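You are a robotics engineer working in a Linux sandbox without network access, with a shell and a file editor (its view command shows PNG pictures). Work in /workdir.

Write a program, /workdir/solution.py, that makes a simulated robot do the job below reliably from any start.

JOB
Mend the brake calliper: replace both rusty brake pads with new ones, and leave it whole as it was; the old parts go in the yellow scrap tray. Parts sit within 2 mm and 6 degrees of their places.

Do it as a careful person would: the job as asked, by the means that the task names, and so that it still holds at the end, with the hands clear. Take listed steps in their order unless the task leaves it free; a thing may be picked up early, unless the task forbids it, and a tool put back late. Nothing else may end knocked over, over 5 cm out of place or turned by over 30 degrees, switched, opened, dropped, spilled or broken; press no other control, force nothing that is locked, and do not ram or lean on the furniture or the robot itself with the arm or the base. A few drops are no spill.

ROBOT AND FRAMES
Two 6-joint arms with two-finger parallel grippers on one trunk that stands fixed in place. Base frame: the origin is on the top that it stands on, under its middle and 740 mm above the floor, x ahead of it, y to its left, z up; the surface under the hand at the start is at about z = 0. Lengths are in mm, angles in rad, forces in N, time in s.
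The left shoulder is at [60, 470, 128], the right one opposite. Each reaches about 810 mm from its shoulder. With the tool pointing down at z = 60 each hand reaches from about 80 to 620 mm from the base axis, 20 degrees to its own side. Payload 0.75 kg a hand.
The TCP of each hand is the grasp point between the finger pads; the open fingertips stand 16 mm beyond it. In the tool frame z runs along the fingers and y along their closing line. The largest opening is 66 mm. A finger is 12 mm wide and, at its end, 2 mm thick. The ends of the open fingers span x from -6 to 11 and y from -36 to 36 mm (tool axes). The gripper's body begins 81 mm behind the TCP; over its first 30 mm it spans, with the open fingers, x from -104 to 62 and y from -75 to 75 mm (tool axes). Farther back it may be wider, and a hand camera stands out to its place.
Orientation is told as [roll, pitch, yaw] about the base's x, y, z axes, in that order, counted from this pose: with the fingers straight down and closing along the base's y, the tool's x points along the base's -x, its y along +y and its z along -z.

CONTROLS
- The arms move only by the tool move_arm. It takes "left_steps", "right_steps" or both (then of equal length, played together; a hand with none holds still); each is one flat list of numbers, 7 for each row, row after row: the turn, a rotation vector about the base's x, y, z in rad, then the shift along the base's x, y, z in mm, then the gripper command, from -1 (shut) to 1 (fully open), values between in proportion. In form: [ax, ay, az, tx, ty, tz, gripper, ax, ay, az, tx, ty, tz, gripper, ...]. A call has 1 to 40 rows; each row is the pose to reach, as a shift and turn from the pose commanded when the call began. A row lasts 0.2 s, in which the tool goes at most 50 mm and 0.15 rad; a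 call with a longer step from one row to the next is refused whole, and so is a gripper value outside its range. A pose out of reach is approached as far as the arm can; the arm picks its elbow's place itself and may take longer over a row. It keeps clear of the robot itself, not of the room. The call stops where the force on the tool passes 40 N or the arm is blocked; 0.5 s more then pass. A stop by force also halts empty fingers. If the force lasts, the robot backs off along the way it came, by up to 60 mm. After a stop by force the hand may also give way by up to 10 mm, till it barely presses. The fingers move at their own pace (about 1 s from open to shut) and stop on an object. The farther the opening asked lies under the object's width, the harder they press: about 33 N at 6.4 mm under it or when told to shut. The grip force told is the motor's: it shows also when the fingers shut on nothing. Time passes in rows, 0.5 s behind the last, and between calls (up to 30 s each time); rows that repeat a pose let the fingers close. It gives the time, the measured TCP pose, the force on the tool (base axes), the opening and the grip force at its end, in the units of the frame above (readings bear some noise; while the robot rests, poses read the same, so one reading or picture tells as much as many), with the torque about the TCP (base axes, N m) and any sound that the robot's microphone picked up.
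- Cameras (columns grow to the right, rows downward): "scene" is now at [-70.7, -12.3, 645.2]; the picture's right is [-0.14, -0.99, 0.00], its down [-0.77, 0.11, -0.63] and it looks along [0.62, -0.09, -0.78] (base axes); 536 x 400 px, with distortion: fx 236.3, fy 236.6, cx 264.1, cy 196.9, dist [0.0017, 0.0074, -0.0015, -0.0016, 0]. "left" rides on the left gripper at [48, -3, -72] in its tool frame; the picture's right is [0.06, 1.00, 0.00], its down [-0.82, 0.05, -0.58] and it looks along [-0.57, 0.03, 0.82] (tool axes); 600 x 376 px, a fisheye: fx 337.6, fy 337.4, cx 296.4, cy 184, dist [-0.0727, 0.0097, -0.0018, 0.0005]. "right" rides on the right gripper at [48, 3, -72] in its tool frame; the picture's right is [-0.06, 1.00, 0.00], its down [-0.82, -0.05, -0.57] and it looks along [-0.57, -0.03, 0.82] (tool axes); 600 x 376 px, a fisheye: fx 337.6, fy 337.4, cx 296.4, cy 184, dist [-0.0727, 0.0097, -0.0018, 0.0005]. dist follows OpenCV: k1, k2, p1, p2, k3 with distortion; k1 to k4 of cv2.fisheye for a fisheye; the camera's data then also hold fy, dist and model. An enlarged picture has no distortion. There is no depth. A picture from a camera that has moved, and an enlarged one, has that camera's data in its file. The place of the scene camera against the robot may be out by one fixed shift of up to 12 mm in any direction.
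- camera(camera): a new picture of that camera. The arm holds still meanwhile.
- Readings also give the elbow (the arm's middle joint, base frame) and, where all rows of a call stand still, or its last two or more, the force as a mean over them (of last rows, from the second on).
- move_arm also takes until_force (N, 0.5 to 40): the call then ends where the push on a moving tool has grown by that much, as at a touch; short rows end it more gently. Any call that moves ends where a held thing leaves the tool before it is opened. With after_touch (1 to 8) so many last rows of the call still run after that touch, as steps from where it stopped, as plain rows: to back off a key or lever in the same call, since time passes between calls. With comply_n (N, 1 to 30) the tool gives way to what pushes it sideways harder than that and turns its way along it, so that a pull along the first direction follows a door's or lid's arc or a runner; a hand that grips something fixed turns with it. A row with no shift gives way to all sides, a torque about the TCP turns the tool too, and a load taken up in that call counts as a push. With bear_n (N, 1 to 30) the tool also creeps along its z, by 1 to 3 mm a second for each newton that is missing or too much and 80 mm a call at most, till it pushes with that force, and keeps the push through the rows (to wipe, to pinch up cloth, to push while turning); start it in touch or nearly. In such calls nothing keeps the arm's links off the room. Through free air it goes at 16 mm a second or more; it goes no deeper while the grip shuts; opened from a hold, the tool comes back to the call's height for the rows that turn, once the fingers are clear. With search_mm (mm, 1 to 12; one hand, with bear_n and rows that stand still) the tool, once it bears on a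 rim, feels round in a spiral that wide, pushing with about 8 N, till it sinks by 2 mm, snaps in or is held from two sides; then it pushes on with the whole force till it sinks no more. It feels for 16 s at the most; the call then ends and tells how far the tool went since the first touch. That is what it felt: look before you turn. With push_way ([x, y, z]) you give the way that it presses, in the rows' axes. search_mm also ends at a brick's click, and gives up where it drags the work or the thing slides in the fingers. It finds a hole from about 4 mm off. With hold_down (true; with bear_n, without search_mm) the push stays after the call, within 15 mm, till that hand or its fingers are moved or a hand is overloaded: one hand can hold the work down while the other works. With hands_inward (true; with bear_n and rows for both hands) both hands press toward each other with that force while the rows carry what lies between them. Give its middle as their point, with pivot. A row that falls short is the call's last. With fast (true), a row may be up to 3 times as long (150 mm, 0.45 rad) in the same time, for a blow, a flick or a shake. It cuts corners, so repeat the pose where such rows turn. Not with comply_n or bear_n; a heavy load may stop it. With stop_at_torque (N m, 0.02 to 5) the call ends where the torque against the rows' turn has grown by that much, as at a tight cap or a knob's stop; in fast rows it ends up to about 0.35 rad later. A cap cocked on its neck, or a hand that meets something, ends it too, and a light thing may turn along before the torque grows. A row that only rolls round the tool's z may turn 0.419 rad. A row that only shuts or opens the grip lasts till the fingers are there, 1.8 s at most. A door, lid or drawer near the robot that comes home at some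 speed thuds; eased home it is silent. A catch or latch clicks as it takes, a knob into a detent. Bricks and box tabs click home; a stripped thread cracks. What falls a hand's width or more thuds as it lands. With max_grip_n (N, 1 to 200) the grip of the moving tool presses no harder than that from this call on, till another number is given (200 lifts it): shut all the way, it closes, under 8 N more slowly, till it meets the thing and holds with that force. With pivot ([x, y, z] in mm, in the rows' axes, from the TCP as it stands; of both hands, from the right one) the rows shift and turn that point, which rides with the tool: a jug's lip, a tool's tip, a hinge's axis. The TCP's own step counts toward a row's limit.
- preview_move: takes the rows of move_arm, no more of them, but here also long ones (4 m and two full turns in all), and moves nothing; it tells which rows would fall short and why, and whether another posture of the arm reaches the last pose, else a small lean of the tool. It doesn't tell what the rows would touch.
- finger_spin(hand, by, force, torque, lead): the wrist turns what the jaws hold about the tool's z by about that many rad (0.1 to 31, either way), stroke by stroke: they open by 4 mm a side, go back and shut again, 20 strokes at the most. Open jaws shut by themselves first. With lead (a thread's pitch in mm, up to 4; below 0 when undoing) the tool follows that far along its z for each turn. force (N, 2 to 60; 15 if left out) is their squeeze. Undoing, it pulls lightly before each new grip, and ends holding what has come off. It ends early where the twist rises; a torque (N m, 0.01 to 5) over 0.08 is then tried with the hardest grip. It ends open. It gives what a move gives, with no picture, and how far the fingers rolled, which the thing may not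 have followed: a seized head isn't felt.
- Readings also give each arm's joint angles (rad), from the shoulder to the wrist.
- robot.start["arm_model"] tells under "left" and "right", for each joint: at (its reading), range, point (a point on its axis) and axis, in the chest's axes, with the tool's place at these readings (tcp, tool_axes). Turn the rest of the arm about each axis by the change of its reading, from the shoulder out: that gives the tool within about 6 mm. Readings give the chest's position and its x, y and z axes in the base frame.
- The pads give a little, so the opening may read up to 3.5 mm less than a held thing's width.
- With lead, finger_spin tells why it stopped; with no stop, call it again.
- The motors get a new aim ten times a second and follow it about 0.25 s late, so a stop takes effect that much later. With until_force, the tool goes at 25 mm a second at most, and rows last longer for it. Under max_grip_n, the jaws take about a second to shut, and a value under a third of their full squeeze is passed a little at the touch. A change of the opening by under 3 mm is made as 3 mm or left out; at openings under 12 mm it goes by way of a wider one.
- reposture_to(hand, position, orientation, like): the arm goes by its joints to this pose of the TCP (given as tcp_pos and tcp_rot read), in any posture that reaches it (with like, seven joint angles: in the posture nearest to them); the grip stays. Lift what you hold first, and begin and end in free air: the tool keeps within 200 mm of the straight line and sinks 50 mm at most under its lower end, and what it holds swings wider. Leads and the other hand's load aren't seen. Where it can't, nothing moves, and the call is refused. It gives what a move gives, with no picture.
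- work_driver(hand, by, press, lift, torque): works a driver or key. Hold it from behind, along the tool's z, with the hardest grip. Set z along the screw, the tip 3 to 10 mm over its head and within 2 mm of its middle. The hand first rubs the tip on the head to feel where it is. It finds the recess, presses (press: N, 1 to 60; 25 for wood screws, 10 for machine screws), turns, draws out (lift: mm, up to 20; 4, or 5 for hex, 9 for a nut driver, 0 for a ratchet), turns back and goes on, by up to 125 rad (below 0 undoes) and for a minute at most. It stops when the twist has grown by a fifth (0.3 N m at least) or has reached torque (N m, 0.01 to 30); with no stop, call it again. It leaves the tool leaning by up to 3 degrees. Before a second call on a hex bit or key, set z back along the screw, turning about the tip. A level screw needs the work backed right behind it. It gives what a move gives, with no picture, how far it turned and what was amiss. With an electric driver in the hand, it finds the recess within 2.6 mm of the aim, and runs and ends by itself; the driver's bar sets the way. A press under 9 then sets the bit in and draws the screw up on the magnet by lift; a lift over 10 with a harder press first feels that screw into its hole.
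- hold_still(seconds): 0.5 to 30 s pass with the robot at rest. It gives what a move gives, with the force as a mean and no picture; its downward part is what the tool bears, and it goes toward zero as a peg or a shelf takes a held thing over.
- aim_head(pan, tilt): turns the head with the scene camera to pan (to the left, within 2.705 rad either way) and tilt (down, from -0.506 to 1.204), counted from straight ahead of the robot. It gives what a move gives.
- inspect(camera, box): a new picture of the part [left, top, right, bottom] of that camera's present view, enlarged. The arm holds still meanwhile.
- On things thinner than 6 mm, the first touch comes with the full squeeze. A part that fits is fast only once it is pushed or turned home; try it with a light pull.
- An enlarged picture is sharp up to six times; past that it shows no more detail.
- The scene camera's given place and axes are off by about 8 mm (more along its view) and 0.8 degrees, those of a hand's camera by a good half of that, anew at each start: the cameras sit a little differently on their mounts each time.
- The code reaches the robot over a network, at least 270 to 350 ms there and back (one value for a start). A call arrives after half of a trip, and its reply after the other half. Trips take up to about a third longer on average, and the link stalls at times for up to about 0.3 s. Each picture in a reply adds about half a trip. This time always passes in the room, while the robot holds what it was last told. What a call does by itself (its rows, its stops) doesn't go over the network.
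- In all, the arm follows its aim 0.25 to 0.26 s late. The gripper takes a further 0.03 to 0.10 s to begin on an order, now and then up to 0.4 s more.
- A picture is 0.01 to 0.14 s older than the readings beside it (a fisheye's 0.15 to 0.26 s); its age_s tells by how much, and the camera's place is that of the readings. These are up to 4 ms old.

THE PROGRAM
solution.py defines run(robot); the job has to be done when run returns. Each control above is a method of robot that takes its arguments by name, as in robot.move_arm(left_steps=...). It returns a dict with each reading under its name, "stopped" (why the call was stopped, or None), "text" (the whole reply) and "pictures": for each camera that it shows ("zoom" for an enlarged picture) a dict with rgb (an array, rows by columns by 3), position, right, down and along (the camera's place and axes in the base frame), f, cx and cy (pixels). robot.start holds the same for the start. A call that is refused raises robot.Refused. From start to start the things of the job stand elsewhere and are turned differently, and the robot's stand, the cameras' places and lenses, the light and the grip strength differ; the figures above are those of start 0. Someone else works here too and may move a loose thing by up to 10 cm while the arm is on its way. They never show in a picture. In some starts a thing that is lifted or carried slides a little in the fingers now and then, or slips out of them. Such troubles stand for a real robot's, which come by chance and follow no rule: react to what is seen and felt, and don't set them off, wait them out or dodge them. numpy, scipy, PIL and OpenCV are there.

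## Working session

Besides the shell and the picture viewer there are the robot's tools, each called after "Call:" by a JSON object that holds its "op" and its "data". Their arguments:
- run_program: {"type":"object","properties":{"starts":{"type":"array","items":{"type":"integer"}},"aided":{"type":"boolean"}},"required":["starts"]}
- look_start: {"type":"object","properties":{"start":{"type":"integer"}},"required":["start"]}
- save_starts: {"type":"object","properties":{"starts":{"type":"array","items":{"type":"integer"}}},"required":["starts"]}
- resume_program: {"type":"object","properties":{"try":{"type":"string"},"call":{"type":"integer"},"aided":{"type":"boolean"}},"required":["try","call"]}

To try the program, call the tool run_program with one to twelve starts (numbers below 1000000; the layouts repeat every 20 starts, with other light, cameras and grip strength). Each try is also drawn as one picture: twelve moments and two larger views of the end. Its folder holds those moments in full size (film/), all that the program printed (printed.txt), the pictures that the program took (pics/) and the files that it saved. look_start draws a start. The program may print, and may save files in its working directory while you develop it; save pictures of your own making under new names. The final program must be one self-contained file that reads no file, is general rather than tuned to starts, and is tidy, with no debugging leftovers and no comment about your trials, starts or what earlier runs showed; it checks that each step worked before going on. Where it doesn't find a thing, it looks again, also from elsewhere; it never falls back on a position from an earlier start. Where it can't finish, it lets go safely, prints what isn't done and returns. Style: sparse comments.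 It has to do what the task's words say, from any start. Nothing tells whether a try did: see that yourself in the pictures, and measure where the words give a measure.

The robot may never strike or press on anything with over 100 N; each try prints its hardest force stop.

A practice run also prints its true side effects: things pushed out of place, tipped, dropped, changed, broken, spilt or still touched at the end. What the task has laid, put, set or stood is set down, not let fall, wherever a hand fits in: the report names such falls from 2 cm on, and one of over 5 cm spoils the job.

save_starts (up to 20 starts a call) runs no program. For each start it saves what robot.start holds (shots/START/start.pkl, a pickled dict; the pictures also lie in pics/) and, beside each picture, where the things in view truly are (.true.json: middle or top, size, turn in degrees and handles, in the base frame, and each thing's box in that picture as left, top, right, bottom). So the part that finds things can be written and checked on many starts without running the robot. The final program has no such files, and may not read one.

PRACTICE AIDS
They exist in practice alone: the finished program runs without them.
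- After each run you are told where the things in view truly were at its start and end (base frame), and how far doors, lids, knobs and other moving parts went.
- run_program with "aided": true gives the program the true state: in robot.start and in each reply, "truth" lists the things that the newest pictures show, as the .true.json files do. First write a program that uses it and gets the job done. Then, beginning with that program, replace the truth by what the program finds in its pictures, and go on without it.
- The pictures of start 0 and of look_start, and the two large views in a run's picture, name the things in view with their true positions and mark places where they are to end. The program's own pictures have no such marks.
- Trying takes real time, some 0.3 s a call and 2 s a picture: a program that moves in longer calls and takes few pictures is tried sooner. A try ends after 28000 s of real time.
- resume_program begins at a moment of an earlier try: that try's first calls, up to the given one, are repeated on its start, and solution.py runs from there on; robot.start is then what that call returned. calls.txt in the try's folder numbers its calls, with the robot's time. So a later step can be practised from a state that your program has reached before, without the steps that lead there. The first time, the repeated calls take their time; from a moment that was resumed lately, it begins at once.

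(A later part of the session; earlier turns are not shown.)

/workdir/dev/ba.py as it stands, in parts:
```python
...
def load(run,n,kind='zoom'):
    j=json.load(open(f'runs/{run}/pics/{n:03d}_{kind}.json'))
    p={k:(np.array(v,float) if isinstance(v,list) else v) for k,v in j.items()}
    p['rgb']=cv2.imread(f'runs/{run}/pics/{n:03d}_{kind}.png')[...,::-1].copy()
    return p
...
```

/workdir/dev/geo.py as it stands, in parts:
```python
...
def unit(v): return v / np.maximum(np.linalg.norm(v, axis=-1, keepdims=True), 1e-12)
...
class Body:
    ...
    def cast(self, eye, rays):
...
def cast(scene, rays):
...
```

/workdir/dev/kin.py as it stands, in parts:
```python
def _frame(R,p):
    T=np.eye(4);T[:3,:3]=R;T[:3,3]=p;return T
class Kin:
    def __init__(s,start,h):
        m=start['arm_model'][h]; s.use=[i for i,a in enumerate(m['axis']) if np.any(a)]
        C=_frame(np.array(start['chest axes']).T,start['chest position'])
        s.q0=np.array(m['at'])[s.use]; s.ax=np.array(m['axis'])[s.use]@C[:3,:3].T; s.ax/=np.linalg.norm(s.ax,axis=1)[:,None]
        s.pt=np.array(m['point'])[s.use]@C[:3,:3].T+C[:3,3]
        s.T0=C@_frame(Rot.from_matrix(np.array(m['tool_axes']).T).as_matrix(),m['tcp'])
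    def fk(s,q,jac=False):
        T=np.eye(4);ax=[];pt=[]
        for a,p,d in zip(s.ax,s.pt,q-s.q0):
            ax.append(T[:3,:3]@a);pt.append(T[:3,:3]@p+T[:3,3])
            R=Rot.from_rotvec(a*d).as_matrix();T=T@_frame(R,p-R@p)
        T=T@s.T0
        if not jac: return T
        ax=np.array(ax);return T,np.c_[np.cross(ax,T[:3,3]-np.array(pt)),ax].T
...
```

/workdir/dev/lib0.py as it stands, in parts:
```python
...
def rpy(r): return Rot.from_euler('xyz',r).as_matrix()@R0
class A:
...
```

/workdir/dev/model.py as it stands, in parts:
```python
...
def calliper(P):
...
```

```bash
cd /workdir; cat > dev/sysid2.py <<'EOF'
import pickle,numpy as np,sys
from lib0 import *
exec(open('dev/kin.py').read())
np.set_printoptions(linewidth=200,suppress=True,precision=1)
for st in sys.argv[1:]:
    L=pickle.load(open(f'runs/007_start{st}/log.pkl','rb')); K=Kin(L[0][1],'right')
    prev=None;i=0
    for tag,r,_ in L:
        if 'cmd' not in r: continue
        q=np.array(r['right_joint angles'])[K.use]; T=_frame(rpy(r['right_tcp_rot']),r['right_tcp_pos']); C=K.fk(r['cmd'])
        if prev is not None and (i<24 or 42<i<52): print(f"{r['tag']:5s} {r['time']-t:.1f} dc",C[:3,3]-prev[0][:3,3],'dp',T[:3,3]-prev[1][:3,3],'e',T[:3,3]-C[:3,3],1e3*Rot.from_matrix(T[:3,:3]@C[:3,:3].T).as_rotvec(),'dq',np.round(1e3*(q-prev[2])).astype(int),'F',r['right_wrist_force'])
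        prev=(C,T,q);t=r['time'];i+=1
EOF
python3 dev/sysid2.py 5 | cut -c1-190
```

```text
hold  3.8 dc [0. 0. 0.] dp [ 0.3  0.6 -0.8] e [ 1.2 -1.4  2.3] [  4.1   9.8 -11. ] dq [ 0  2  0  0 -2  0] F [1.1, 0.1, 2.4]
stair 1.1 dc [-2.3 -0.5 -1.5] dp [-2.7 -0.1 -1.8] e [ 0.8 -1.   2. ] [ 8.1 13.1 -7.2] dq [ 3  1  4  9  0 -2] F [0.1, 0.7, 0.7]
stair 1.0 dc [-2.3 -0.5 -1.5] dp [-1.9 -0.8 -1.2] e [ 1.2 -1.3  2.3] [ 8.1  9.7 -3.8] dq [2 2 2 0 5 0] F [0.2, -0.4, 1.6]
stair 1.4 dc [-2.3 -0.5 -1.5] dp [-1.6 -1.2 -1.8] e [ 1.8 -1.9  2. ] [ 3.2 10.3 -0.8] dq [2 4 1 3 9 0] F [1.0, -0.4, 1.7]
stair 1.0 dc [-2.3 -0.5 -1.5] dp [-2.8 -0.8 -1.6] e [ 1.3 -2.2  1.9] [ 7.4 11.8 -0.5] dq [ 2  0  6  9 -2  2] F [0.3, 0.3, 2.8]
stair 1.6 dc [-2.3 -0.6 -1.5] dp [-2.1 -0.6 -1.3] e [ 1.5 -2.2  2. ] [ 5.6  9.6 -0. ] dq [5 0 1 0 6 5] F [0.2, -1.1, 1.2]
stair 1.0 dc [-2.3 -0.6 -1.4] dp [-2.5  0.  -1.1] e [ 1.3 -1.6  2.4] [ 9.9 11.2  0.1] dq [2 1 2 7 3 2] F [0.6, -1.1, 2.5]
stair 1.5 dc [-2.3 -0.6 -1.4] dp [-2.3 -1.6 -2.8] e [ 1.3 -2.7  1. ] [-1.7 13.3  3.1] dq [ 3  7  2  2 11  4] F [-0.2, -3.2, -0.1]
stair 1.0 dc [-2.3 -0.6 -1.4] dp [-2.3 -0.3 -2.1] e [ 1.2 -2.3  0.3] [3.6 7.2 6.9] dq [ 5  2  5  0 -6  3] F [1.6, 2.4, 2.9]
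stair 1.4 dc [-2.3 -0.6 -1.4] dp [-2.  -0.1 -0.1] e [ 1.5 -1.8  1.6] [6.2 9.1 0.9] dq [2 0 0 7 6 7] F [1.5, 0.8, 2.3]
stair 1.1 dc [-2.3 -0.6 -1.4] dp [-1.9 -1.9 -2.2] e [ 1.9 -3.1  0.8] [2.7 9.2 3.5] dq [0 2 4 3 7 0] F [-0.6, -2.5, 0.7]
stair 1.4 dc [2.3 0.6 1.4] dp [0.2 0.6 0.1] e [-0.2 -3.1 -0.5] [-2.7 14.3 -0.4] dq [ 0  0  0 -2 -4  2] F [0.4, -1.6, 0.6]
stair 1.0 dc [2.3 0.6 1.4] dp [ 0.1 -0.1  0. ] e [-2.4 -3.8 -1.9] [-9.  21.4 -0.1] dq [0 0 0 0 0 0] F [-2.3, -5.7, -1.2]
stair 1.5 dc [2.3 0.6 1.4] dp [1.1 0.7 0.1] e [-3.5 -3.8 -3.2] [-9.4 23.4 -2.4] dq [ 0  0  0 -3 -5  0] F [-1.8, -2.3, -0.6]
stair 1.0 dc [2.3 0.6 1.4] dp [1.7 0.  0. ] e [-4.1 -4.3 -4.6] [-16.7  25.7  -3.9] dq [-2  0  0 -5 -4 -2] F [-1.6, -1.9, -1.6]
stair 1.4 dc [2.3 0.6 1.4] dp [ 2.4  0.7 -0.1] e [-4.  -4.2 -6.2] [-15.2  21.8   1.8] dq [-1  0  0 -6 -7 -9] F [-0.3, 1.0, -0.8]
stair 1.1 dc [2.3 0.6 1.5] dp [2.  0.2 0.4] e [-4.3 -4.6 -7.2] [-20.4  28.1  -0. ] dq [-6  0  0  0 -1 -5] F [-1.3, -0.5, -2.3]
stair 1.4 dc [2.3 0.5 1.5] dp [2.2 1.3 1.5] e [-4.4 -3.8 -7.2] [-20.7  24.4   1.5] dq [ 0  0 -6 -8 -4  0] F [-1.2, -1.1, -2.9]
stair 1.1 dc [2.3 0.5 1.5] dp [2.4 1.2 0.9] e [-4.2 -3.2 -7.8] [-18.8  24.7  -0.3] dq [ -1  -2  -1  -2 -10  -3] F [0.2, 2.7, -2.4]
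stair 1.4 dc [2.3 0.5 1.5] dp [3.1 0.1 0.4] e [-3.4 -3.6 -8.9] [-20.9  24.2  -0.4] dq [-6  0 -2 -7 -2 -4] F [0.5, 2.3, -2.2]
stair 1.0 dc [2.3 0.5 1.5] dp [1.6 0.5 2.9] e [-4.1 -3.6 -7.5] [-16.9  23.6  -3.4] dq [-1 -7  0 -4 -7 -2] F [1.3, 4.8, -2.5]
stair 1.5 dc [2.3 0.5 1.5] dp [ 2.  -0.3  0.7] e [-4.4 -4.4 -8.3] [-20.9  24.1   2.6] dq [ -4   0  -2  -3   0 -10] F [0.9, 1.5, -1.6]
stair 1.0 dc [2.3 0.5 1.5] dp [3.1 0.9 2.3] e [-3.6 -4.  -7.6] [-24.8  24.7   2.5] dq [-5  0 -7 -5  2 -4] F [-0.9, -0.2, -2.8]
rand  3.2 dc [34.4 26.4  6.1] dp [29.7 24.9  8.9] e [-3.6 -2.7 -1.5] [-3.3 20.8 -3.5] dq [ -18  199 -283  -65  236  -50] F [-2.4, -6.2, -2.2]
rand  2.9 dc [  6.4 -25.5 -10.3] dp [  8.8 -22.6 -13. ] e [-1.2  0.2 -4.2] [-9.4 18.3 13. ] dq [ -63 -138  224   39 -227  152] F [2.1, 6.6, 0.1]
rand  3.3 dc [-15.8  13.3 -15.3] dp [-13.9  10.9 -15.2] e [ 0.7 -2.2 -4. ] [-9.3 17.5  1.2] dq [  46  -14   80    5 -138   73] F [3.7, 3.7, 1.0]
rand  2.9 dc [ 6.5 17.4  9.6] dp [ 5.5 14.6 11.5] e [-0.2 -5.  -2.2] [ -2.3  19.1 -10.2] dq [  24  173 -274  -52  318  -89] F [-2.5, -6.0, -2.0]
rand  3.2 dc [15.5  1.9  1.8] dp [13.8  5.7 -1.8] e [-1.9 -1.2 -5.7] [-11.7  23.8   4.5] dq [ -87  -95  152  139 -262 -210] F [2.6, 7.6, 1.0]
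rand  2.9 dc [-42.3   1.8  -6.3] dp [-40.1   1.8  -5.9] e [ 0.2 -1.2 -5.4] [-9.5 11.5  5.4] dq [ 159  -19   33 -143    3  484] F [3.5, 6.2, -0.2]
rand  3.2 dc [37.7 10.6 -8.4] dp [33.3  6.9 -6.3] e [-4.2 -4.9 -3.3] [-11.4  22.2   0.6] dq [-136   54  -37  150  -21 -527] F [-3.7, -5.8, -1.3]
rand  2.9 dc [-14.8 -29.8   1.7] dp [-12.1 -29.9   2.8] e [-1.5 -5.  -2.2] [-4.2 14.   2.9] dq [  69   25  -66 -164  246  530] F [-1.8, -5.7, -0.7]
rand  3.3 dc [  1.4 -12.7  22.1] dp [-0.3 -9.8 16.2] e [-3.3 -2.1 -8. ] [-21.   25.8  -1.2] dq [ -15  -30  -16   11   63 -249] F [-0.3, 2.5, -2.6]
```

```bash
cd /workdir; cat > dev/colstat.py <<'EOF'
from calib2 import *
np.set_printoptions(linewidth=200,suppress=True,precision=2)
names='TABLE IRON GOLD STEEL RUST RED LINING WOOD BLACK COPPER'.split()
D={}
def feat(rgb):
    x=np.log(cv2.GaussianBlur(rgb.astype(np.float32),(0,0),1)+10); return np.dstack([x[...,0]-x[...,1],x[...,1]-x[...,2],x.mean(2)])
for fn,f in ((whole,'dev/cal1.pkl'),(stand,'dev/cal2.pkl')):
    P,poses=pickle.load(open(f,'rb')); b=Body(fn(P))
    for k,T in poses.items():
        p=load('004_start0',k); v,u=np.mgrid[0:600:3,0:600:3]; rays=unit(np.c_[(u.ravel()-p['cx'])/p['f'],(v.ravel()-p['cy'])/p['f'],np.ones(u.size)])
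        c=cast([(b,T)],rays)[1].reshape(u.shape); F=feat(p['rgb'])[::3,::3]
        for i in range(10):
            m=cv2.erode((c==i).astype(np.uint8),np.ones((3,3)))>0; D.setdefault(i,[]).append(F[m])
for i in D:
    X=np.vstack(D[i])
    if len(X): print(names[i],len(X),*[np.percentile(X[:,j],[3,15,50,85,97]) for j in range(3)])
for i in range(20):
    s=pickle.load(open(f'shots/{i}/start.pkl','rb')); out=[]
    for c in ('scene','left','right'):
        F=feat(s['pictures'][c]['rgb']).reshape(-1,3)
        g=F[F[:,0]<-0.2]; w=F[(np.abs(F[:,:2])<0.2).all(1)&(F[:,2]>4.7)&(F[:,2]<5.5)]; k=F[(np.abs(F[:,:2])<0.2).all(1)&(F[:,2]<4.1)]
        out+=[np.median(g,0),np.median(w,0)[:2],np.median(k,0)[2:]]
    print(i,*out)
EOF
python3 dev/colstat.py
```

```text
TABLE 391779 [-0.37 -0.36 -0.33 -0.06  0.13] [-0.03  0.05  0.1   0.12  0.39] [3.8  4.29 4.55 4.72 5.24]
IRON 101757 [-0.03 -0.02 -0.01 -0.    0.03] [-0.04 -0.03 -0.01  0.01  0.1 ] [3.57 4.09 4.37 4.8  5.01]
GOLD 82358 [0.08 0.14 0.16 0.2  0.24] [0.41 0.57 0.7  0.78 0.84] [3.75 4.03 4.5  4.93 5.26]
STEEL 10674 [-0.18 -0.09 -0.06 -0.01  0.1 ] [-0.05 -0.02  0.    0.09  0.21] [4.11 4.33 5.04 5.5  5.58]
RUST 19390 [0.26 0.29 0.31 0.33 0.36] [0.15 0.19 0.22 0.25 0.29] [3.57 3.95 4.26 4.78 4.95]
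RED 26267 [0.48 0.69 0.96 1.11 1.23] [-0.06 -0.03  0.13  0.22  0.25] [3.68 3.84 4.25 4.85 5.17]
LINING 16747 [-0.03 -0.02  0.01  0.08  0.13] [-0.04  0.    0.02  0.1   0.14] [3.83 4.2  4.6  5.12 5.23]
WOOD 43625 [0.11 0.12 0.13 0.15 0.17] [0.18 0.2  0.23 0.25 0.26] [4.57 4.81 4.97 5.07 5.13]
BLACK 338 [-0.36  0.13  0.83  1.02  1.19] [-0.05 -0.02  0.02  0.17  0.23] [4.07 4.25 4.56 4.92 5.06]
COPPER 1029 [-0.03  0.26  0.47  0.65  0.67] [0.02 0.46 0.73 1.12 1.24] [3.3  3.57 3.89 4.59 5.32]
0 [-0.31  0.11  4.59] [-0.04  0.02] [3.95] [-0.29  0.11  4.49] [-0.01 -0.  ] [3.86] [-0.34  0.1   4.53] [-0.04 -0.01] [3.89]
1 [-0.27  0.13  4.89] [0.02 0.  ] [4.04] [-0.26  0.12  4.59] [0.03 0.02] [3.9] [-0.26  0.13  4.65] [0.04 0.03] [3.99]
2 [-0.28  0.16  4.81] [0.01 0.03] [3.99] [-0.3   0.12  4.57] [-0.05  0.02] [3.99] [-0.28  0.14  4.65] [0.02 0.02] [3.99]
3 [-0.28  0.15  4.48] [-0.02  0.05] [3.9] [-0.26  0.15  4.38] [-0.01  0.06] [3.79] [-0.25  0.14  4.39] [0.04 0.03] [3.82]
4 [-0.3   0.11  4.75] [ 0.01 -0.02] [3.99] [-0.24  0.11  4.4 ] [0.01 0.01] [3.87] [-0.27  0.12  4.63] [0.02 0.  ] [3.94]
5 [-0.31  0.13  4.69] [-0.03  0.02] [3.94] [-0.27  0.14  4.43] [0.01 0.03] [3.89] [-0.26  0.15  4.69] [0.04 0.04] [4.]
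6 [-0.31  0.12  4.71] [-0.05  0.02] [3.96] [-0.3   0.13  4.63] [-0.01  0.03] [3.87] [-0.28  0.13  4.46] [0.01 0.02] [3.86]
7 [-0.27  0.15  4.59] [-0.    0.05] [3.93] [-0.25  0.14  4.58] [0.03 0.03] [3.96] [-0.29  0.12  4.48] [0.01 0.01] [3.93]
8 [-0.26  0.14  4.83] [0.04 0.  ] [3.95] [-0.25  0.13  4.6 ] [0.   0.03] [3.91] [-0.28  0.09  4.64] [ 0.01 -0.02] [3.95]
9 [-0.31  0.12  4.58] [-0.01  0.01] [3.93] [-0.22  0.18  4.57] [0.03 0.07] [3.92] [-0.25  0.13  4.5 ] [0.04 0.02] [3.88]
10 [-0.28  0.16  4.72] [0.   0.04] [3.95] [-0.23 -0.18  4.69] [0.05 0.1 ] [3.89] [-0.22  0.2   4.76] [0.03 0.09] [4.04]
11 [-0.32  0.09  4.64] [-0.   -0.03] [3.97] [-0.26  0.13  4.68] [0.   0.04] [3.91] [-0.31  0.13  4.58] [-0.    0.02] [3.93]
12 [-0.26  0.15  4.71] [0.01 0.04] [3.91] [-0.28  0.14  4.53] [0.02 0.02] [3.91] [-0.3   0.13  4.65] [0.   0.01] [3.93]
13 [-0.22  0.2   4.74] [0.09 0.06] [3.95] [-0.23  0.18  4.41] [0.02 0.09] [3.89] [-0.22  0.19  4.61] [0.07 0.08] [3.97]
14 [-0.25  0.14  4.68] [0.05 0.03] [3.96] [-0.21  0.19  4.61] [0.05 0.08] [3.88] [-0.24  0.14  4.49] [0.06 0.03] [3.87]
15 [-0.27  0.11  4.62] [ 0.03 -0.  ] [3.96] [-0.25  0.16  4.44] [0.01 0.06] [3.86] [-0.28  0.13  4.59] [0.01 0.02] [3.92]
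16 [-0.26  0.15  4.69] [-0.01  0.05] [3.95] [-0.27  0.15  4.45] [-0.02  0.06] [3.84] [-0.26  0.15  4.51] [-0.01  0.05] [3.88]
17 [-0.3   0.1   4.66] [-0.03  0.01] [3.95] [-0.25  0.14  4.21] [0.01 0.04] [3.77] [-0.26  0.13  4.57] [0.03 0.01] [3.93]
18 [-0.28  0.12  4.97] [ 0.   -0.01] [4.01] [-0.21  0.16  4.5 ] [0.04 0.06] [3.95] [-0.24  0.12  4.56] [0.05 0.01] [3.93]
19 [-0.29  0.1   4.57] [-0.02  0.01] [3.96] [-0.28  0.11  4.46] [-0.03  0.02] [3.94] [-0.31  0.09  4.39] [-0.01 -0.01] [3.82]
```

```bash
cd /workdir; mkdir -p src; cat > src/10_geometry.py <<'EOF'
"""Replace the two pads of a brake calliper.

Every part is found by fitting a 3D model to the camera pictures, and the hands are steered by those fits.
Frames are 4x4 matrices, lengths are in mm.
"""
import cv2
import numpy as np
from scipy.spatial import ConvexHull
from scipy.spatial.transform import Rotation

inv, norm, rad = np.linalg.inv, np.linalg.norm, np.radians
X, Y, Z = np.eye(3)


# ---------------------------------------------------------------- frames

def frame(R, p=(0, 0, 0)):
    T = np.eye(4)
    T[:3, :3], T[:3, 3] = R, p
    return T


def shift(*p):
    return frame(np.eye(3), np.ravel(p))


def turn(v):
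    return frame(Rotation.from_rotvec(v).as_matrix())


def rotvec(T):
    return Rotation.from_matrix(T[:3, :3]).as_rotvec()


def apply(T, P):
    return np.asarray(P, float) @ T[:3, :3].T + T[:3, 3]


def unit(v):
    return v / np.maximum(norm(v, axis=-1, keepdims=True), 1e-12)


def offset(A, B):
    """Shift and turn, in the common frame, that take A to B."""
    return np.r_[B[:3, 3] - A[:3, 3], rotvec(B @ inv(A))]


def nudge(T, d):
    return frame((turn(d[3:]) @ T)[:3, :3], T[:3, 3] + d[:3])


def heading(T):
    return np.arctan2(T[1, 0], T[0, 0])


# ---------------------------------------------------------------- models

OTHER, GREEN, IRON, BLACK, STEEL, LINING, GOLD, YELLOW, RUST, RED, WOOD = range(11)
# Mean and spread of log(r/g), log(g/b) and log brightness.
COLOURS = np.array([
    [0, 0, 0, 1, 1, 1],
    [-0.28, 0.13, 4.5, 0.09, 0.09, 0.7],
    [0.03, 0.02, 4.3, 0.07, 0.08, 0.55],
    [0.01, 0.02, 3.8, 0.07, 0.08, 0.35],
    [0.00, 0.03, 5.1, 0.09, 0.11, 0.6],
    [0.04, 0.05, 4.6, 0.07, 0.09, 0.7],
    [0.21, 0.70, 4.5, 0.09, 0.22, 0.8],
    [0.20, 1.05, 4.8, 0.10, 0.35, 0.6],
    [0.36, 0.24, 4.3, 0.08, 0.09, 0.7],
    [0.95, 0.12, 4.3, 0.32, 0.17, 0.8],
    [0.18, 0.26, 4.9, 0.06, 0.08, 0.6]], np.float32)


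def prism(outline, axis, lo, hi):
    outline = np.asarray(outline, float)
    return np.vstack([np.insert(outline, axis, h, 1) for h in (lo, hi)])


def box(x0, x1, y0, y1, z0, z1):
    return prism([(x0, y0), (x1, y0), (x1, y1), (x0, y1)], 2, z0, z1)


def lathe(a, b, axis, profile, sides=24, phase=0.0):
    t = phase + np.arange(sides) * 2 * np.pi / sides
    return np.vstack([np.insert(np.c_[a + r * np.cos(t), b + r * np.sin(t)], axis, h, 1) for h, r in profile])


def mirrored(half):
    return np.vstack([half, np.multiply(half, [-1, 1])])


def rounded(hx, hy, z0, z1, r):
    ball = lathe(0, 0, 2, [(r * np.sin(a), r * np.cos(a)) for a in rad(np.arange(-90, 91, 22.5))], 16)
    return np.vstack([ball + corner for corner in box(r - hx, hx - r, r - hy, hy - r, z0 + r, z1 - r)])


class Body:
    """A union of convex solids, each (points, colour); those in `hiding` only hide what lies behind them."""

    def __init__(self, solids, hiding=()):
        self.solids, edges = [], []
        for k, (points, colour) in enumerate([*solids, *hiding]):
            hull = ConvexHull(points)
            planes = hull.equations[np.unique(hull.equations.round(4), axis=0, return_index=True)[1]]
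            middle = (points.max(0) + points.min(0)) / 2
            self.solids.append((planes, colour, middle, norm(points - middle, axis=1).max()))
            for face, (corners, beside) in enumerate(zip(hull.simplices, hull.neighbors)):
                for c, other in enumerate(beside):
                    n1, n2 = hull.equations[face, :3], hull.equations[other, :3]
                    if k < len(solids) and other > face and n1 @ n2 < 0.99999:
                        edges.append(np.r_[points[np.delete(corners, c)].ravel(), n1, n2])
        self.edges = np.array(edges)
        points = np.vstack([points for points, _ in solids])
        self.corners = box(*np.c_[points.min(0), points.max(0)].ravel())
        self.middle = self.corners.mean(0)

    def cast(self, eye, rays):
        far, colours, normals = np.full(len(rays), np.inf), np.zeros(len(rays), int), np.zeros((len(rays), 3))
        for planes, colour, middle, radius in self.solids:
            v = middle - eye
            near = np.flatnonzero(v @ v - (rays @ v) ** 2 < radius ** 2)
            slope = rays[near] @ planes[:, :3].T
            slope[np.abs(slope) < 1e-9] = 1e-9
            t = -(planes[:, :3] @ eye + planes[:, 3]) / slope
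            entry = np.where(slope < 0, t, -np.inf)
            t_in, t_out = entry.max(1), np.where(slope > 0, t, np.inf).min(1)
            hit = (t_in < t_out) & (t_in > 0) & (t_in < far[near])
            k = near[hit]
            far[k], colours[k], normals[k] = t_in[hit], colour, planes[entry[hit].argmax(1), :3]
        return far, colours, normals


EOF
cat > src/20_models.py <<'EOF'
def calliper_model():
    """Origin under the middle of the base plate; the pin enters along +y."""
    housing = rounded(47.1, 26, 30, 64, 6.8)
    solids = [(box(-64, 64, -74.1, 74.1, 0.3, 7.6), IRON),
              (lathe(-18, 40, 2, [(69, 7), (74, 7)], 6), STEEL),
              (lathe(18, 42, 2, [(68, 4), (76, 4)], 12), IRON),
              (box(-38.8, 38.8, -0.7, 0.7, 40, 64), STEEL)]
    hiding = [(lathe(-18, 40, 2, [(60, 8), (69, 8)]), OTHER), (box(-44, 44, -20, 20, 38, 40), OTHER),
              (box(-25, 25, -18, 18, 7, 31), IRON)]
    for s in (-1, 1):
        side, end = housing.copy(), housing.copy()
        side[:, 1] = s * np.maximum(s * side[:, 1], 14.5)
        end[:, 0] = s * np.maximum(s * end[:, 0], 42)
        solids += [(side, GOLD), (end, GOLD),
                   (lathe(0, 81, 1, [(s * 13.4, 8.55), (s * 22.55, 8.55)]), GOLD),
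                   (prism(mirrored([(12, 63), (8.5, 81)]), 1, s * 13.45, s * 22.5), GOLD),
                   (lathe(s * 18, 46, 1, [(20, 16.5), (47, 16.5), (50, 13.5)]), GOLD),
                   (lathe(s * 51.4, 47.2, 1, [(-4, 5.8), (-2, 7.8), (14.7, 7.8), (16.7, 5.8)]), GOLD)]
        solids += [(lathe(s * 53, t * 63, 2, [(7.6, 4.1), (11, 4.1)], 6), STEEL) for t in (-1, 1)]
        hiding += [(prism([(s * 44, 36), (s * 44, 54), (s * 84, 40), (s * 84, 16), (s * 70, 16)], 1, -11, -4), IRON),
                   (lathe(s * 51.4, 47.2, 1, [(16, 7), (37, 7)], 12), IRON)]
    return Body(solids, hiding)


def pad_model(colour):
    """Origin in the middle of the back's lower edge; the lining faces +y and the ear points along z."""
    solids = [(prism(mirrored([(35, 0), (38, 3), (38, 25), (33, 29), (10, 31)]), 1, 0, 3.6), colour),
              (prism(mirrored([(10, 25), (10, 47), (6, 51)]), 1, 0, 3.6), colour)]
    solids += [(prism([(s * 0.8, 3.6), (s * 33.3, 3.6), (s * 32, 8.2), (s * 0.8, 8.2)], 2, 1, 24.8), LINING)
               for s in (-1, 1)]
    return Body(solids, [(lathe(0, 41, 1, [(-0.02, 3.75), (3.62, 3.75)], 12), OTHER)])


def finger_model(opening):
    """In the tool frame."""
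    def part(side, near, far):
        return np.vstack([box(-5 - 0.385 * s, 5 + 0.235 * s, side * (opening / 2 - 0.6 + 0.1 * s),
                              side * (opening / 2 + 0.5 + 0.5 * min(s, 50)), 16 - s, 16 - s) for s in (near, far)])
    return Body([(part(s, 0, 30), BLACK) for s in (-1, 1)], [(part(s, 29, 70), BLACK) for s in (-1, 1)])


CALLIPER, OLD_PAD, NEW_PAD = calliper_model(), pad_model(RUST), pad_model(RED)
# The pin's origin is under its head, and it points along +y.
PIN = Body([(lathe(0, 0, 1, [(-16, 6.95), (0, 6.95)], 6, np.pi / 2), STEEL),
            (lathe(0, 0, 1, [(0, 2.5), (43, 2.5), (47, 1)], 12), STEEL)])
STAND = Body([(box(-26, 26, -40, 40, 0, 6), WOOD)]
             + [(box(-26, 26, y0, y1, 6, 19.7), WOOD) for y0, y1 in ((-40, -30), (-20, 20), (30, 40))])
PIN_SEAT = shift(0, -22.5, 81)
PAD_SEATS = [turn(Z * a) @ shift(0, -10.6, 40) @ turn(X * -0.02) for a in (0, np.pi)]


EOF
cat > src/30_vision.py <<'EOF'
# ---------------------------------------------------------------- vision

def features(rgb, blur=1.0):
    x = np.log(cv2.GaussianBlur(rgb.astype(np.float32), (0, 0), blur) + 10)
    return np.dstack([x[..., 0] - x[..., 1], x[..., 1] - x[..., 2], x.mean(2)])


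def likeness(F, colour):
    c = COLOURS[colour]
    return np.exp(-0.5 * np.sum(((F - c[..., :3]) / c[..., 3:]) ** 2, -1))


def sample(image, uv):
    uv = uv.astype(np.float32)
    return cv2.remap(image, uv[..., 0], uv[..., 1], cv2.INTER_LINEAR, borderMode=cv2.BORDER_REPLICATE)


class Picture:
    def __init__(self, data, tint=0.0):
        self.data, self.rgb = data, np.asarray(data['rgb'])
        self.size = np.array(self.rgb.shape[1::-1])
        self.focal = np.array([data['f'], data.get('fy', data['f'])])
        self.centre = np.array([data['cx'], data['cy']])
        axes = np.array([data['right'], data['down'], data['along']]).T
        self.pose = frame(Rotation.from_matrix(axes).as_matrix(), data['position'])
        self.features = features(self.rgb) - np.float32(tint)

    def tint(self):
        """The camera's colour cast, judged by the green bench."""
        bench = self.features[likeness(self.features, GREEN) > 0.3]
        return np.r_[np.median(bench[:, :2], 0) - COLOURS[GREEN, :2], 0] if len(bench) > 2000 else np.zeros(3)

    def project(self, P):
        xy = P[..., :2] / np.maximum(P[..., 2:], 1e-3)
        r = np.maximum(norm(xy, axis=-1, keepdims=True), 1e-9)
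        if self.data.get('model') == 'fisheye':
            xy = xy / r * np.arctan(r) * np.polyval(np.r_[self.data['dist'][::-1], 1], np.arctan(r) ** 2)
        elif 'dist' in self.data:
            k1, k2, p1, p2, k3 = self.data['dist']
            xy = xy * (np.polyval([k3, k2, k1, 1], r * r) + 2 * (xy @ [p2, p1])[..., None]) + r * r * [p2, p1]
        return self.centre + self.focal * xy

    def rays(self, uv):
        uv = np.asarray(uv, float)
        xy = (uv - self.centre) / self.focal
        for _ in range(25 if 'dist' in self.data else 0):
            miss = (uv - self.project(np.insert(xy, 2, 1, -1))) / self.focal
            grow = 1 + 0.5 * np.sum(xy * xy, -1, keepdims=True) if self.data.get('model') == 'fisheye' else 1
            xy = xy + miss * grow
        return unit(np.insert(xy, 2, 1, -1))

    def inside(self, uv, margin=3):
        return np.all((uv > margin) & (uv < self.size - 1 - margin), -1)


def cast(scene, rays):
    """Distance, colour and normal of what each ray meets in a list of (body, pose in the camera's frame)."""
    far, colours, normals = np.full(len(rays), 1e4), np.zeros(len(rays), int), np.zeros((len(rays), 3))
    for body, T in scene:
        R = T[:3, :3]
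        t, c, n = body.cast(-R.T @ T[:3, 3], rays @ R)
        k = t < far
        far[k], colours[k], normals[k] = t[k], c[k], n[k] @ R.T
    return far, colours, normals


def outline(body, T, others, count=700, gap=0.25):
    """Points on the body's visible edges, with the way across each and the colours on its two sides."""
    E = body.edges
    front1, front2 = (np.sum(E[:, k:k + 3] * (inv(T)[:3, 3] - E[:, :3]), 1) > 0 for k in (6, 9))
    E = E[(front1 != front2) | (front1 & (np.sum(E[:, 6:9] * E[:, 9:], 1) < 0.8))]
    span = E[:, 3:6] - E[:, :3]
    ends = np.cumsum(norm(span, axis=1))
    at = np.arange(0.2, ends[-1], max(0.5, ends[-1] / count / 2))
    k = np.searchsorted(ends, at)
    along = unit(span[k])
    P = E[k, 3:6] - along * (ends[k] - at)[:, None]
    Q = apply(T, P)
    across = unit(np.cross(Q, along @ T[:3, :3].T))
    scene = [(body, T), *others]
    (t1, c1, n1), (t2, c2, n2) = (cast(scene, unit(Q + s * gap * across)) for s in (-1, 1))
    distance = norm(Q, axis=1)
    seen = (np.maximum(t1, t2) > distance - 1) & (np.abs(np.minimum(t1, t2) - distance) < 4) & (Q[:, 2] > 20)
    seen &= (c1 != c2) | (np.abs(t1 - t2) > 4) | (np.sum(n1 * n2, 1) < 0.8)
    return P[seen], along[seen], (across @ T[:3, :3])[seen], np.c_[c1, c2][seen]


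def match_edges(pic, T, edges, reach):
    """For each model point, the likeliest picture edge within `reach` mm."""
    uv = pic.project(apply(T, edges[0]))
    P, along, across, colours = (e[pic.inside(uv)] for e in edges)
    if len(P) < 12:
        return None
    uv = pic.project(apply(T, P))
    tangent = unit(pic.project(apply(T, P + 0.1 * along)) - uv)
    step = (pic.project(apply(T, P + 0.1 * across)) - uv) * 10
    normal = tangent[:, ::-1] * [-1, 1]
    scale = np.median(np.abs(np.sum(step * normal, 1)))
    normal *= np.sign(np.sum(step * normal, 1))[:, None]
    pixels = max(reach * scale, 2.0)
    pitch = max(0.5, pixels / 20)
    side = int(np.ceil(2.5 / pitch))
    s = np.arange(-int(pixels / pitch) - side, int(pixels / pitch) + side + 1) * pitch
    line = uv[:, None] + s[:, None] * normal[:, None]
    image = cv2.GaussianBlur(np.sqrt(pic.rgb / np.float32(255)), (0, 0), max(0.8, pitch))
    profile = sum(sample(image, line + k * tangent[:, None]) for k in (-1.5, 0, 1.5)) / 3
    slope = norm(np.gradient(profile, axis=1), axis=2) / min(pitch, 1)
    F = sample(pic.features, line)
    own1, own2 = likeness(F, colours[:, :1]), likeness(F, colours[:, 1:])
    fit1 = np.where(colours[:, :1] == OTHER, 1 - 0.8 * own2, own1)[:, :-2 * side]
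    fit2 = np.where(colours[:, 1:] == OTHER, 1 - 0.8 * own1, own2)[:, 2 * side:]
    before, here, after = (slope[:, side + k:len(s) - side + k] for k in (-1, 0, 1))
    s = s[side:-side]
    quality = ((here >= before) & (here > after)) * np.clip(here / 0.04 - 0.15, 0, 1)
    quality = quality * np.sqrt(np.minimum(2 * fit1 + 0.02, 1) * np.minimum(2 * fit2 + 0.02, 1))
    best = np.arange(len(P)), (quality * (1 + 4 * np.minimum(here, 0.1)) * np.exp(-(s / pixels) ** 2)).argmax(1)
    bend = np.minimum(before - 2 * here + after, -1e-6)[best]
    found = s[best[1]] + pitch * np.clip(0.5 * (before - after)[best] / bend, -0.5, 0.5)
    return P, uv + found[:, None] * normal, normal, quality[best], pixels


def fit(pic, body, T, others=(), reaches=(4, 2.5, 1.5, 0.8, 0.5), spread=(20, 0.2), guess=None):
    """Refine a pose in the camera's frame. Returns it with the share of the model's edges that were found."""
    centred = shift(body.middle)
    guess = (T if guess is None else guess) @ centred
    prior = np.repeat(spread, 6 // len(spread)) ** -2.0
    share = 0.0
    for reach in reaches:
        matched = match_edges(pic, T, outline(body, T, others), reach)
        if matched is None:
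            return T, 0.0
        P, target, normal, quality, pixels = matched
        C, P = T @ centred, P - body.middle

        def miss(pose):
            return np.sum((pic.project(apply(pose, P)) - target) * normal, 1)

        for k in range(6):
            r = miss(C)
            J = np.array([(miss(C @ nudge(np.eye(4), d)) - r) / d.sum() for d in np.diag([1e-3] * 3 + [1e-5] * 3)]).T
            width = max(pixels * 0.6 * 0.75 ** k, 0.6)
            w = quality / (1 + (r / width) ** 2) ** 2 / (2 * width) ** 2
            drift = offset(np.eye(4), inv(guess) @ C)
            C = C @ nudge(np.eye(4), -np.linalg.solve(J.T @ (J * w[:, None]) + np.diag(prior),
                                                      J.T @ (w * r) + prior * drift))
        T = C @ inv(centred)
        share = np.mean((np.abs(miss(C)) < 0.5 * pixels) & (quality > 0.25))
    return T, share


def search(pic, body, T, others=(), reach=20):
    """Slide the model across the picture, by up to `reach` mm, to where its colours agree best."""
    uv = pic.project(apply(T, body.corners))
    middle = apply(T, body.middle)
    lo, hi = np.maximum(uv.min(0) - 15, 0), np.minimum(uv.max(0) + 15, pic.size - 1)
    if np.any(hi < lo + 5) or middle[2] < 20:
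        return T, 0.0
    uv = np.stack(np.meshgrid(*np.linspace(lo, hi, 60).T), -1).reshape(-1, 2)
    rays = pic.rays(uv)
    far, colours, _ = cast([(body, T)], rays)
    blocked = cast(others, rays)[0] < np.minimum(far, norm(middle))
    on = (colours != OTHER) & ~blocked
    around = (cv2.dilate(on.reshape(60, 60).astype(np.uint8), np.ones((7, 7))).ravel() > 0) & (far > 1e3) & ~blocked
    if on.sum() < 10:
        return T, 0.0
    steps = np.linspace(-1, 1, 41) * reach * pic.focal[0] / norm(middle)
    shifts = np.stack(np.meshgrid(steps, steps), -1).reshape(-1, 2)
    score, counted = np.zeros(len(shifts)), 0.0
    for colour in np.unique(colours[on]):
        like = np.sqrt(likeness(pic.features, colour))
        k = on & (colours == colour)
        weight = np.sqrt(k.sum())
        score += weight * sample(like, shifts[:, None] + uv[k]).mean(1)
        if around.any():
            score -= weight * 0.7 * sample(like, shifts[:, None] + uv[around]).mean(1)
        counted += weight
    score = score / counted - 0.03 * np.sum((shifts / steps[-1]) ** 2, 1)
    start = np.clip(pic.project(middle), 0, pic.size)
    a, b = pic.rays([start, start + shifts[score.argmax()]])
    return turn(np.cross(a, b)) @ T, score.max()


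EOF
cat > dev/S.py <<'EOF'
import glob,pickle,json,sys,time
for _f in sorted(glob.glob('/workdir/src/*.py')): exec(compile(open(_f).read(),_f,'exec'))
np.set_printoptions(linewidth=200,suppress=True,precision=2)
def loadpic(run,n,kind='zoom'):
    j=json.load(open(f'runs/{run}/pics/{n:03d}_{kind}.json'))
    p={k:(np.array(v,float) if isinstance(v,list) else v) for k,v in j.items()}
    p['rgb']=cv2.imread(f'runs/{run}/pics/{n:03d}_{kind}.png')[...,::-1].copy()
    return p
def draw(pic,scene,scale=1,bodies=None,gamma=1):
    im=cv2.resize((255*(pic.rgb/255.)**gamma).astype(np.uint8),None,fx=scale,fy=scale,interpolation=cv2.INTER_CUBIC)
    for k,(b,T) in enumerate(scene):
        if bodies is not None and k not in bodies: continue
        P=outline(b,T,scene[:k]+scene[k+1:],2500)[0]
        for u,v in (pic.project(apply(T,P))+0.5)*scale-0.5:
            if 0<=u<im.shape[1]-1 and 0<=v<im.shape[0]-1: im[int(round(v)),int(round(u))]=[(0,255,255),(255,0,255),(255,255,0),(0,255,0)][k%4]
    return im
def tile(ims,cols,out='/tmp/m.png'):
    h=max(i.shape[0] for i in ims);w=max(i.shape[1] for i in ims)
    W=np.zeros((h*((len(ims)+cols-1)//cols),w*cols,3),np.uint8)
    for k,i in enumerate(ims): W[(k//cols)*h:(k//cols)*h+i.shape[0],(k%cols)*w:(k%cols)*w+i.shape[1]]=i
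    cv2.imwrite(out,W[...,::-1])
def tcp(r,h): return frame(Rotation.from_euler('xyz',r[h+'_tcp_rot']).as_matrix()@np.diag([-1.,1,-1]),r[h+'_tcp_pos'])
EOF
cat > dev/t_finger.py <<'EOF'
from S import *
ims=[];D=[]
FB=finger_model(66)
for i in range(20):
    s=pickle.load(open(f'shots/{i}/start.pkl','rb'))
    for h in ('left','right'):
        p=Picture(s['pictures'][h]); p=Picture(s['pictures'][h],p.tint()); T0=inv(p.pose)@tcp(s,h)
        t=time.time()
        T,sc=search(p,FB,T0,reach=12); T=frame(T0[:3,:3],T[:3,3]+ (T[:3,:3]-T0[:3,:3])@FB.middle)
        T,sh=fit(p,FB,T,reaches=(8,6,4,2.5,1.5,0.8,0.5),spread=(8,0.01),guess=T0)
        d=offset(np.eye(4),inv(T0)@T); D.append(d)
        print(i,h,round(sc,2),round(sh,2),d[:3],np.degrees(d[3:]),round(time.time()-t,2))
        if h=='right' and i<6: ims.append(draw(p,[(FB,T)],gamma=0.7))
D=np.array(D);print(D[::2].mean(0),D[1::2].mean(0),D.std(0))
tile(ims,3)
EOF
python3 dev/t_finger.py
```

```text
0 left 0.68 0.49 [  3.99  -3.6  -10.38] [ 0.16 -0.16  0.09] 0.17
0 right 0.72 0.63 [  3.7   -1.7  -13.52] [ 0.52  1.27 -0.47] 0.13
1 left 0.65 0.49 [ 5.28 -1.54 -7.2 ] [ 0.   -0.37 -0.05] 0.12
1 right 0.64 0.53 [ 1.41 -2.51  7.9 ] [ 0.03 -0.2  -0.03] 0.11
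2 left 0.62 0.5 [  9.06  -0.98 -14.87] [-0.03 -0.31  0.11] 0.11
2 right 0.68 0.55 [ 4.42  0.47 -1.93] [ 0.19  0.24 -0.15] 0.1
3 left 0.7 0.53 [ 8.86 -4.42 -2.35] [-0.1  -0.26  0.45] 0.1
3 right 0.78 0.53 [-1.55 -6.27 -1.44] [ 0.14 -0.14 -0.12] 0.1
4 left 0.66 0.5 [  6.28  -7.51 -11.63] [ 0.05 -0.25  0.16] 0.1
4 right 0.65 0.49 [5.86 0.16 2.39] [ 0.17 -0.36 -0.19] 0.1
5 left 0.64 0.52 [  6.61  -3.45 -12.78] [-0.22  0.3   0.3 ] 0.1
5 right 0.67 0.52 [ 5.1   3.64 -1.28] [-0.05 -0.1  -0.28] 0.1
6 left 0.61 0.45 [ 8.79 -3.37 -5.33] [-0.18 -0.56  0.4 ] 0.14
6 right 0.66 0.52 [ 9.49 -2.89 -8.32] [ 0.24  0.32 -0.18] 0.16
7 left 0.62 0.51 [ 9.95  1.99 -3.19] [-0.03 -0.44  0.02] 0.16
7 right 0.79 0.55 [-3.38 -1.78 -8.42] [ 0.22  0.39 -0.18] 0.15
8 left 0.6 0.49 [  6.32  -2.7  -10.02] [ 0.23 -0.26  0.09] 0.16
8 right 0.69 0.55 [8.5  0.95 1.79] [-0.12 -0.2  -0.1 ] 0.16
9 left 0.65 0.52 [ 4.74 -1.94 -5.85] [ 0.12 -0.26  0.33] 0.15
9 right 0.69 0.56 [ 7.52  1.39 -2.69] [ 0.28  0.53 -0.13] 0.16
10 left 0.72 0.5 [ 2.05 -1.34 -0.29] [-0.15  0.01 -0.16] 0.15
10 right 0.62 0.62 [-3.35  0.03  1.93] [-0.09  0.45  0.14] 0.15
11 left 0.64 0.5 [ 2.48 -1.33 -0.82] [ 0.19 -0.01  0.07] 0.15
11 right 0.68 0.51 [ 7.66 -4.89 -2.86] [ 0.09  0.25 -0.25] 0.15
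12 left 0.72 0.52 [ 4.97 -3.69 -5.87] [-0.06 -0.13  0.11] 0.15
12 right 0.73 0.69 [ 4.66  3.15 -8.25] [ 0.32  1.47 -0.06] 0.16
13 left 0.69 0.49 [  5.25   2.87 -13.09] [ 0.28 -0.02  0.09] 0.15
13 right 0.69 0.49 [ 6.75 -1.47 -7.92] [ 0.02 -0.41  0.03] 0.15
14 left 0.66 0.56 [ 0.66 -3.2  -3.37] [ 0.08 -0.08  0.03] 0.15
14 right 0.77 0.52 [-1.28  0.54 -0.5 ] [ 0.06 -0.19 -0.08] 0.15
15 left 0.63 0.46 [  8.59  -3.89 -12.47] [ 0.12 -0.37  0.18] 0.15
15 right 0.65 0.49 [ 1.36 -1.66  6.49] [ 0.05 -0.23  0.  ] 0.15
16 left 0.77 0.45 [ 0.47 -4.02 -2.84] [ 0.33 -0.33  0.16] 0.14
16 right 0.76 0.65 [-2.99 -1.01  0.18] [0.11 1.25 0.34] 0.15
17 left 0.68 0.5 [  4.21  -2.   -11.86] [ 0.16 -0.25  0.05] 0.14
17 right 0.71 0.51 [ 8.69 -1.01 -1.46] [ 0.39 -0.01 -0.28] 0.14
18 left 0.69 0.67 [ 4.25  2.04 -9.55] [0.17 1.26 0.26] 0.15
18 right 0.72 0.58 [ 6.24  2.   -6.28] [ 0.36  0.35 -0.33] 0.15
19 left 0.66 0.52 [  6.59  -1.45 -14.77] [-0.06  0.02  0.04] 0.15
19 right 0.69 0.68 [ 4.58  6.57 -7.18] [ 0.05  1.14 -0.27] 0.14
[ 5.47 -2.18 -7.93  0.   -0.    0.  ] [ 3.67 -0.31 -2.57  0.    0.01 -0.  ] [3.61 2.78 5.65 0.   0.01 0.  ]
```

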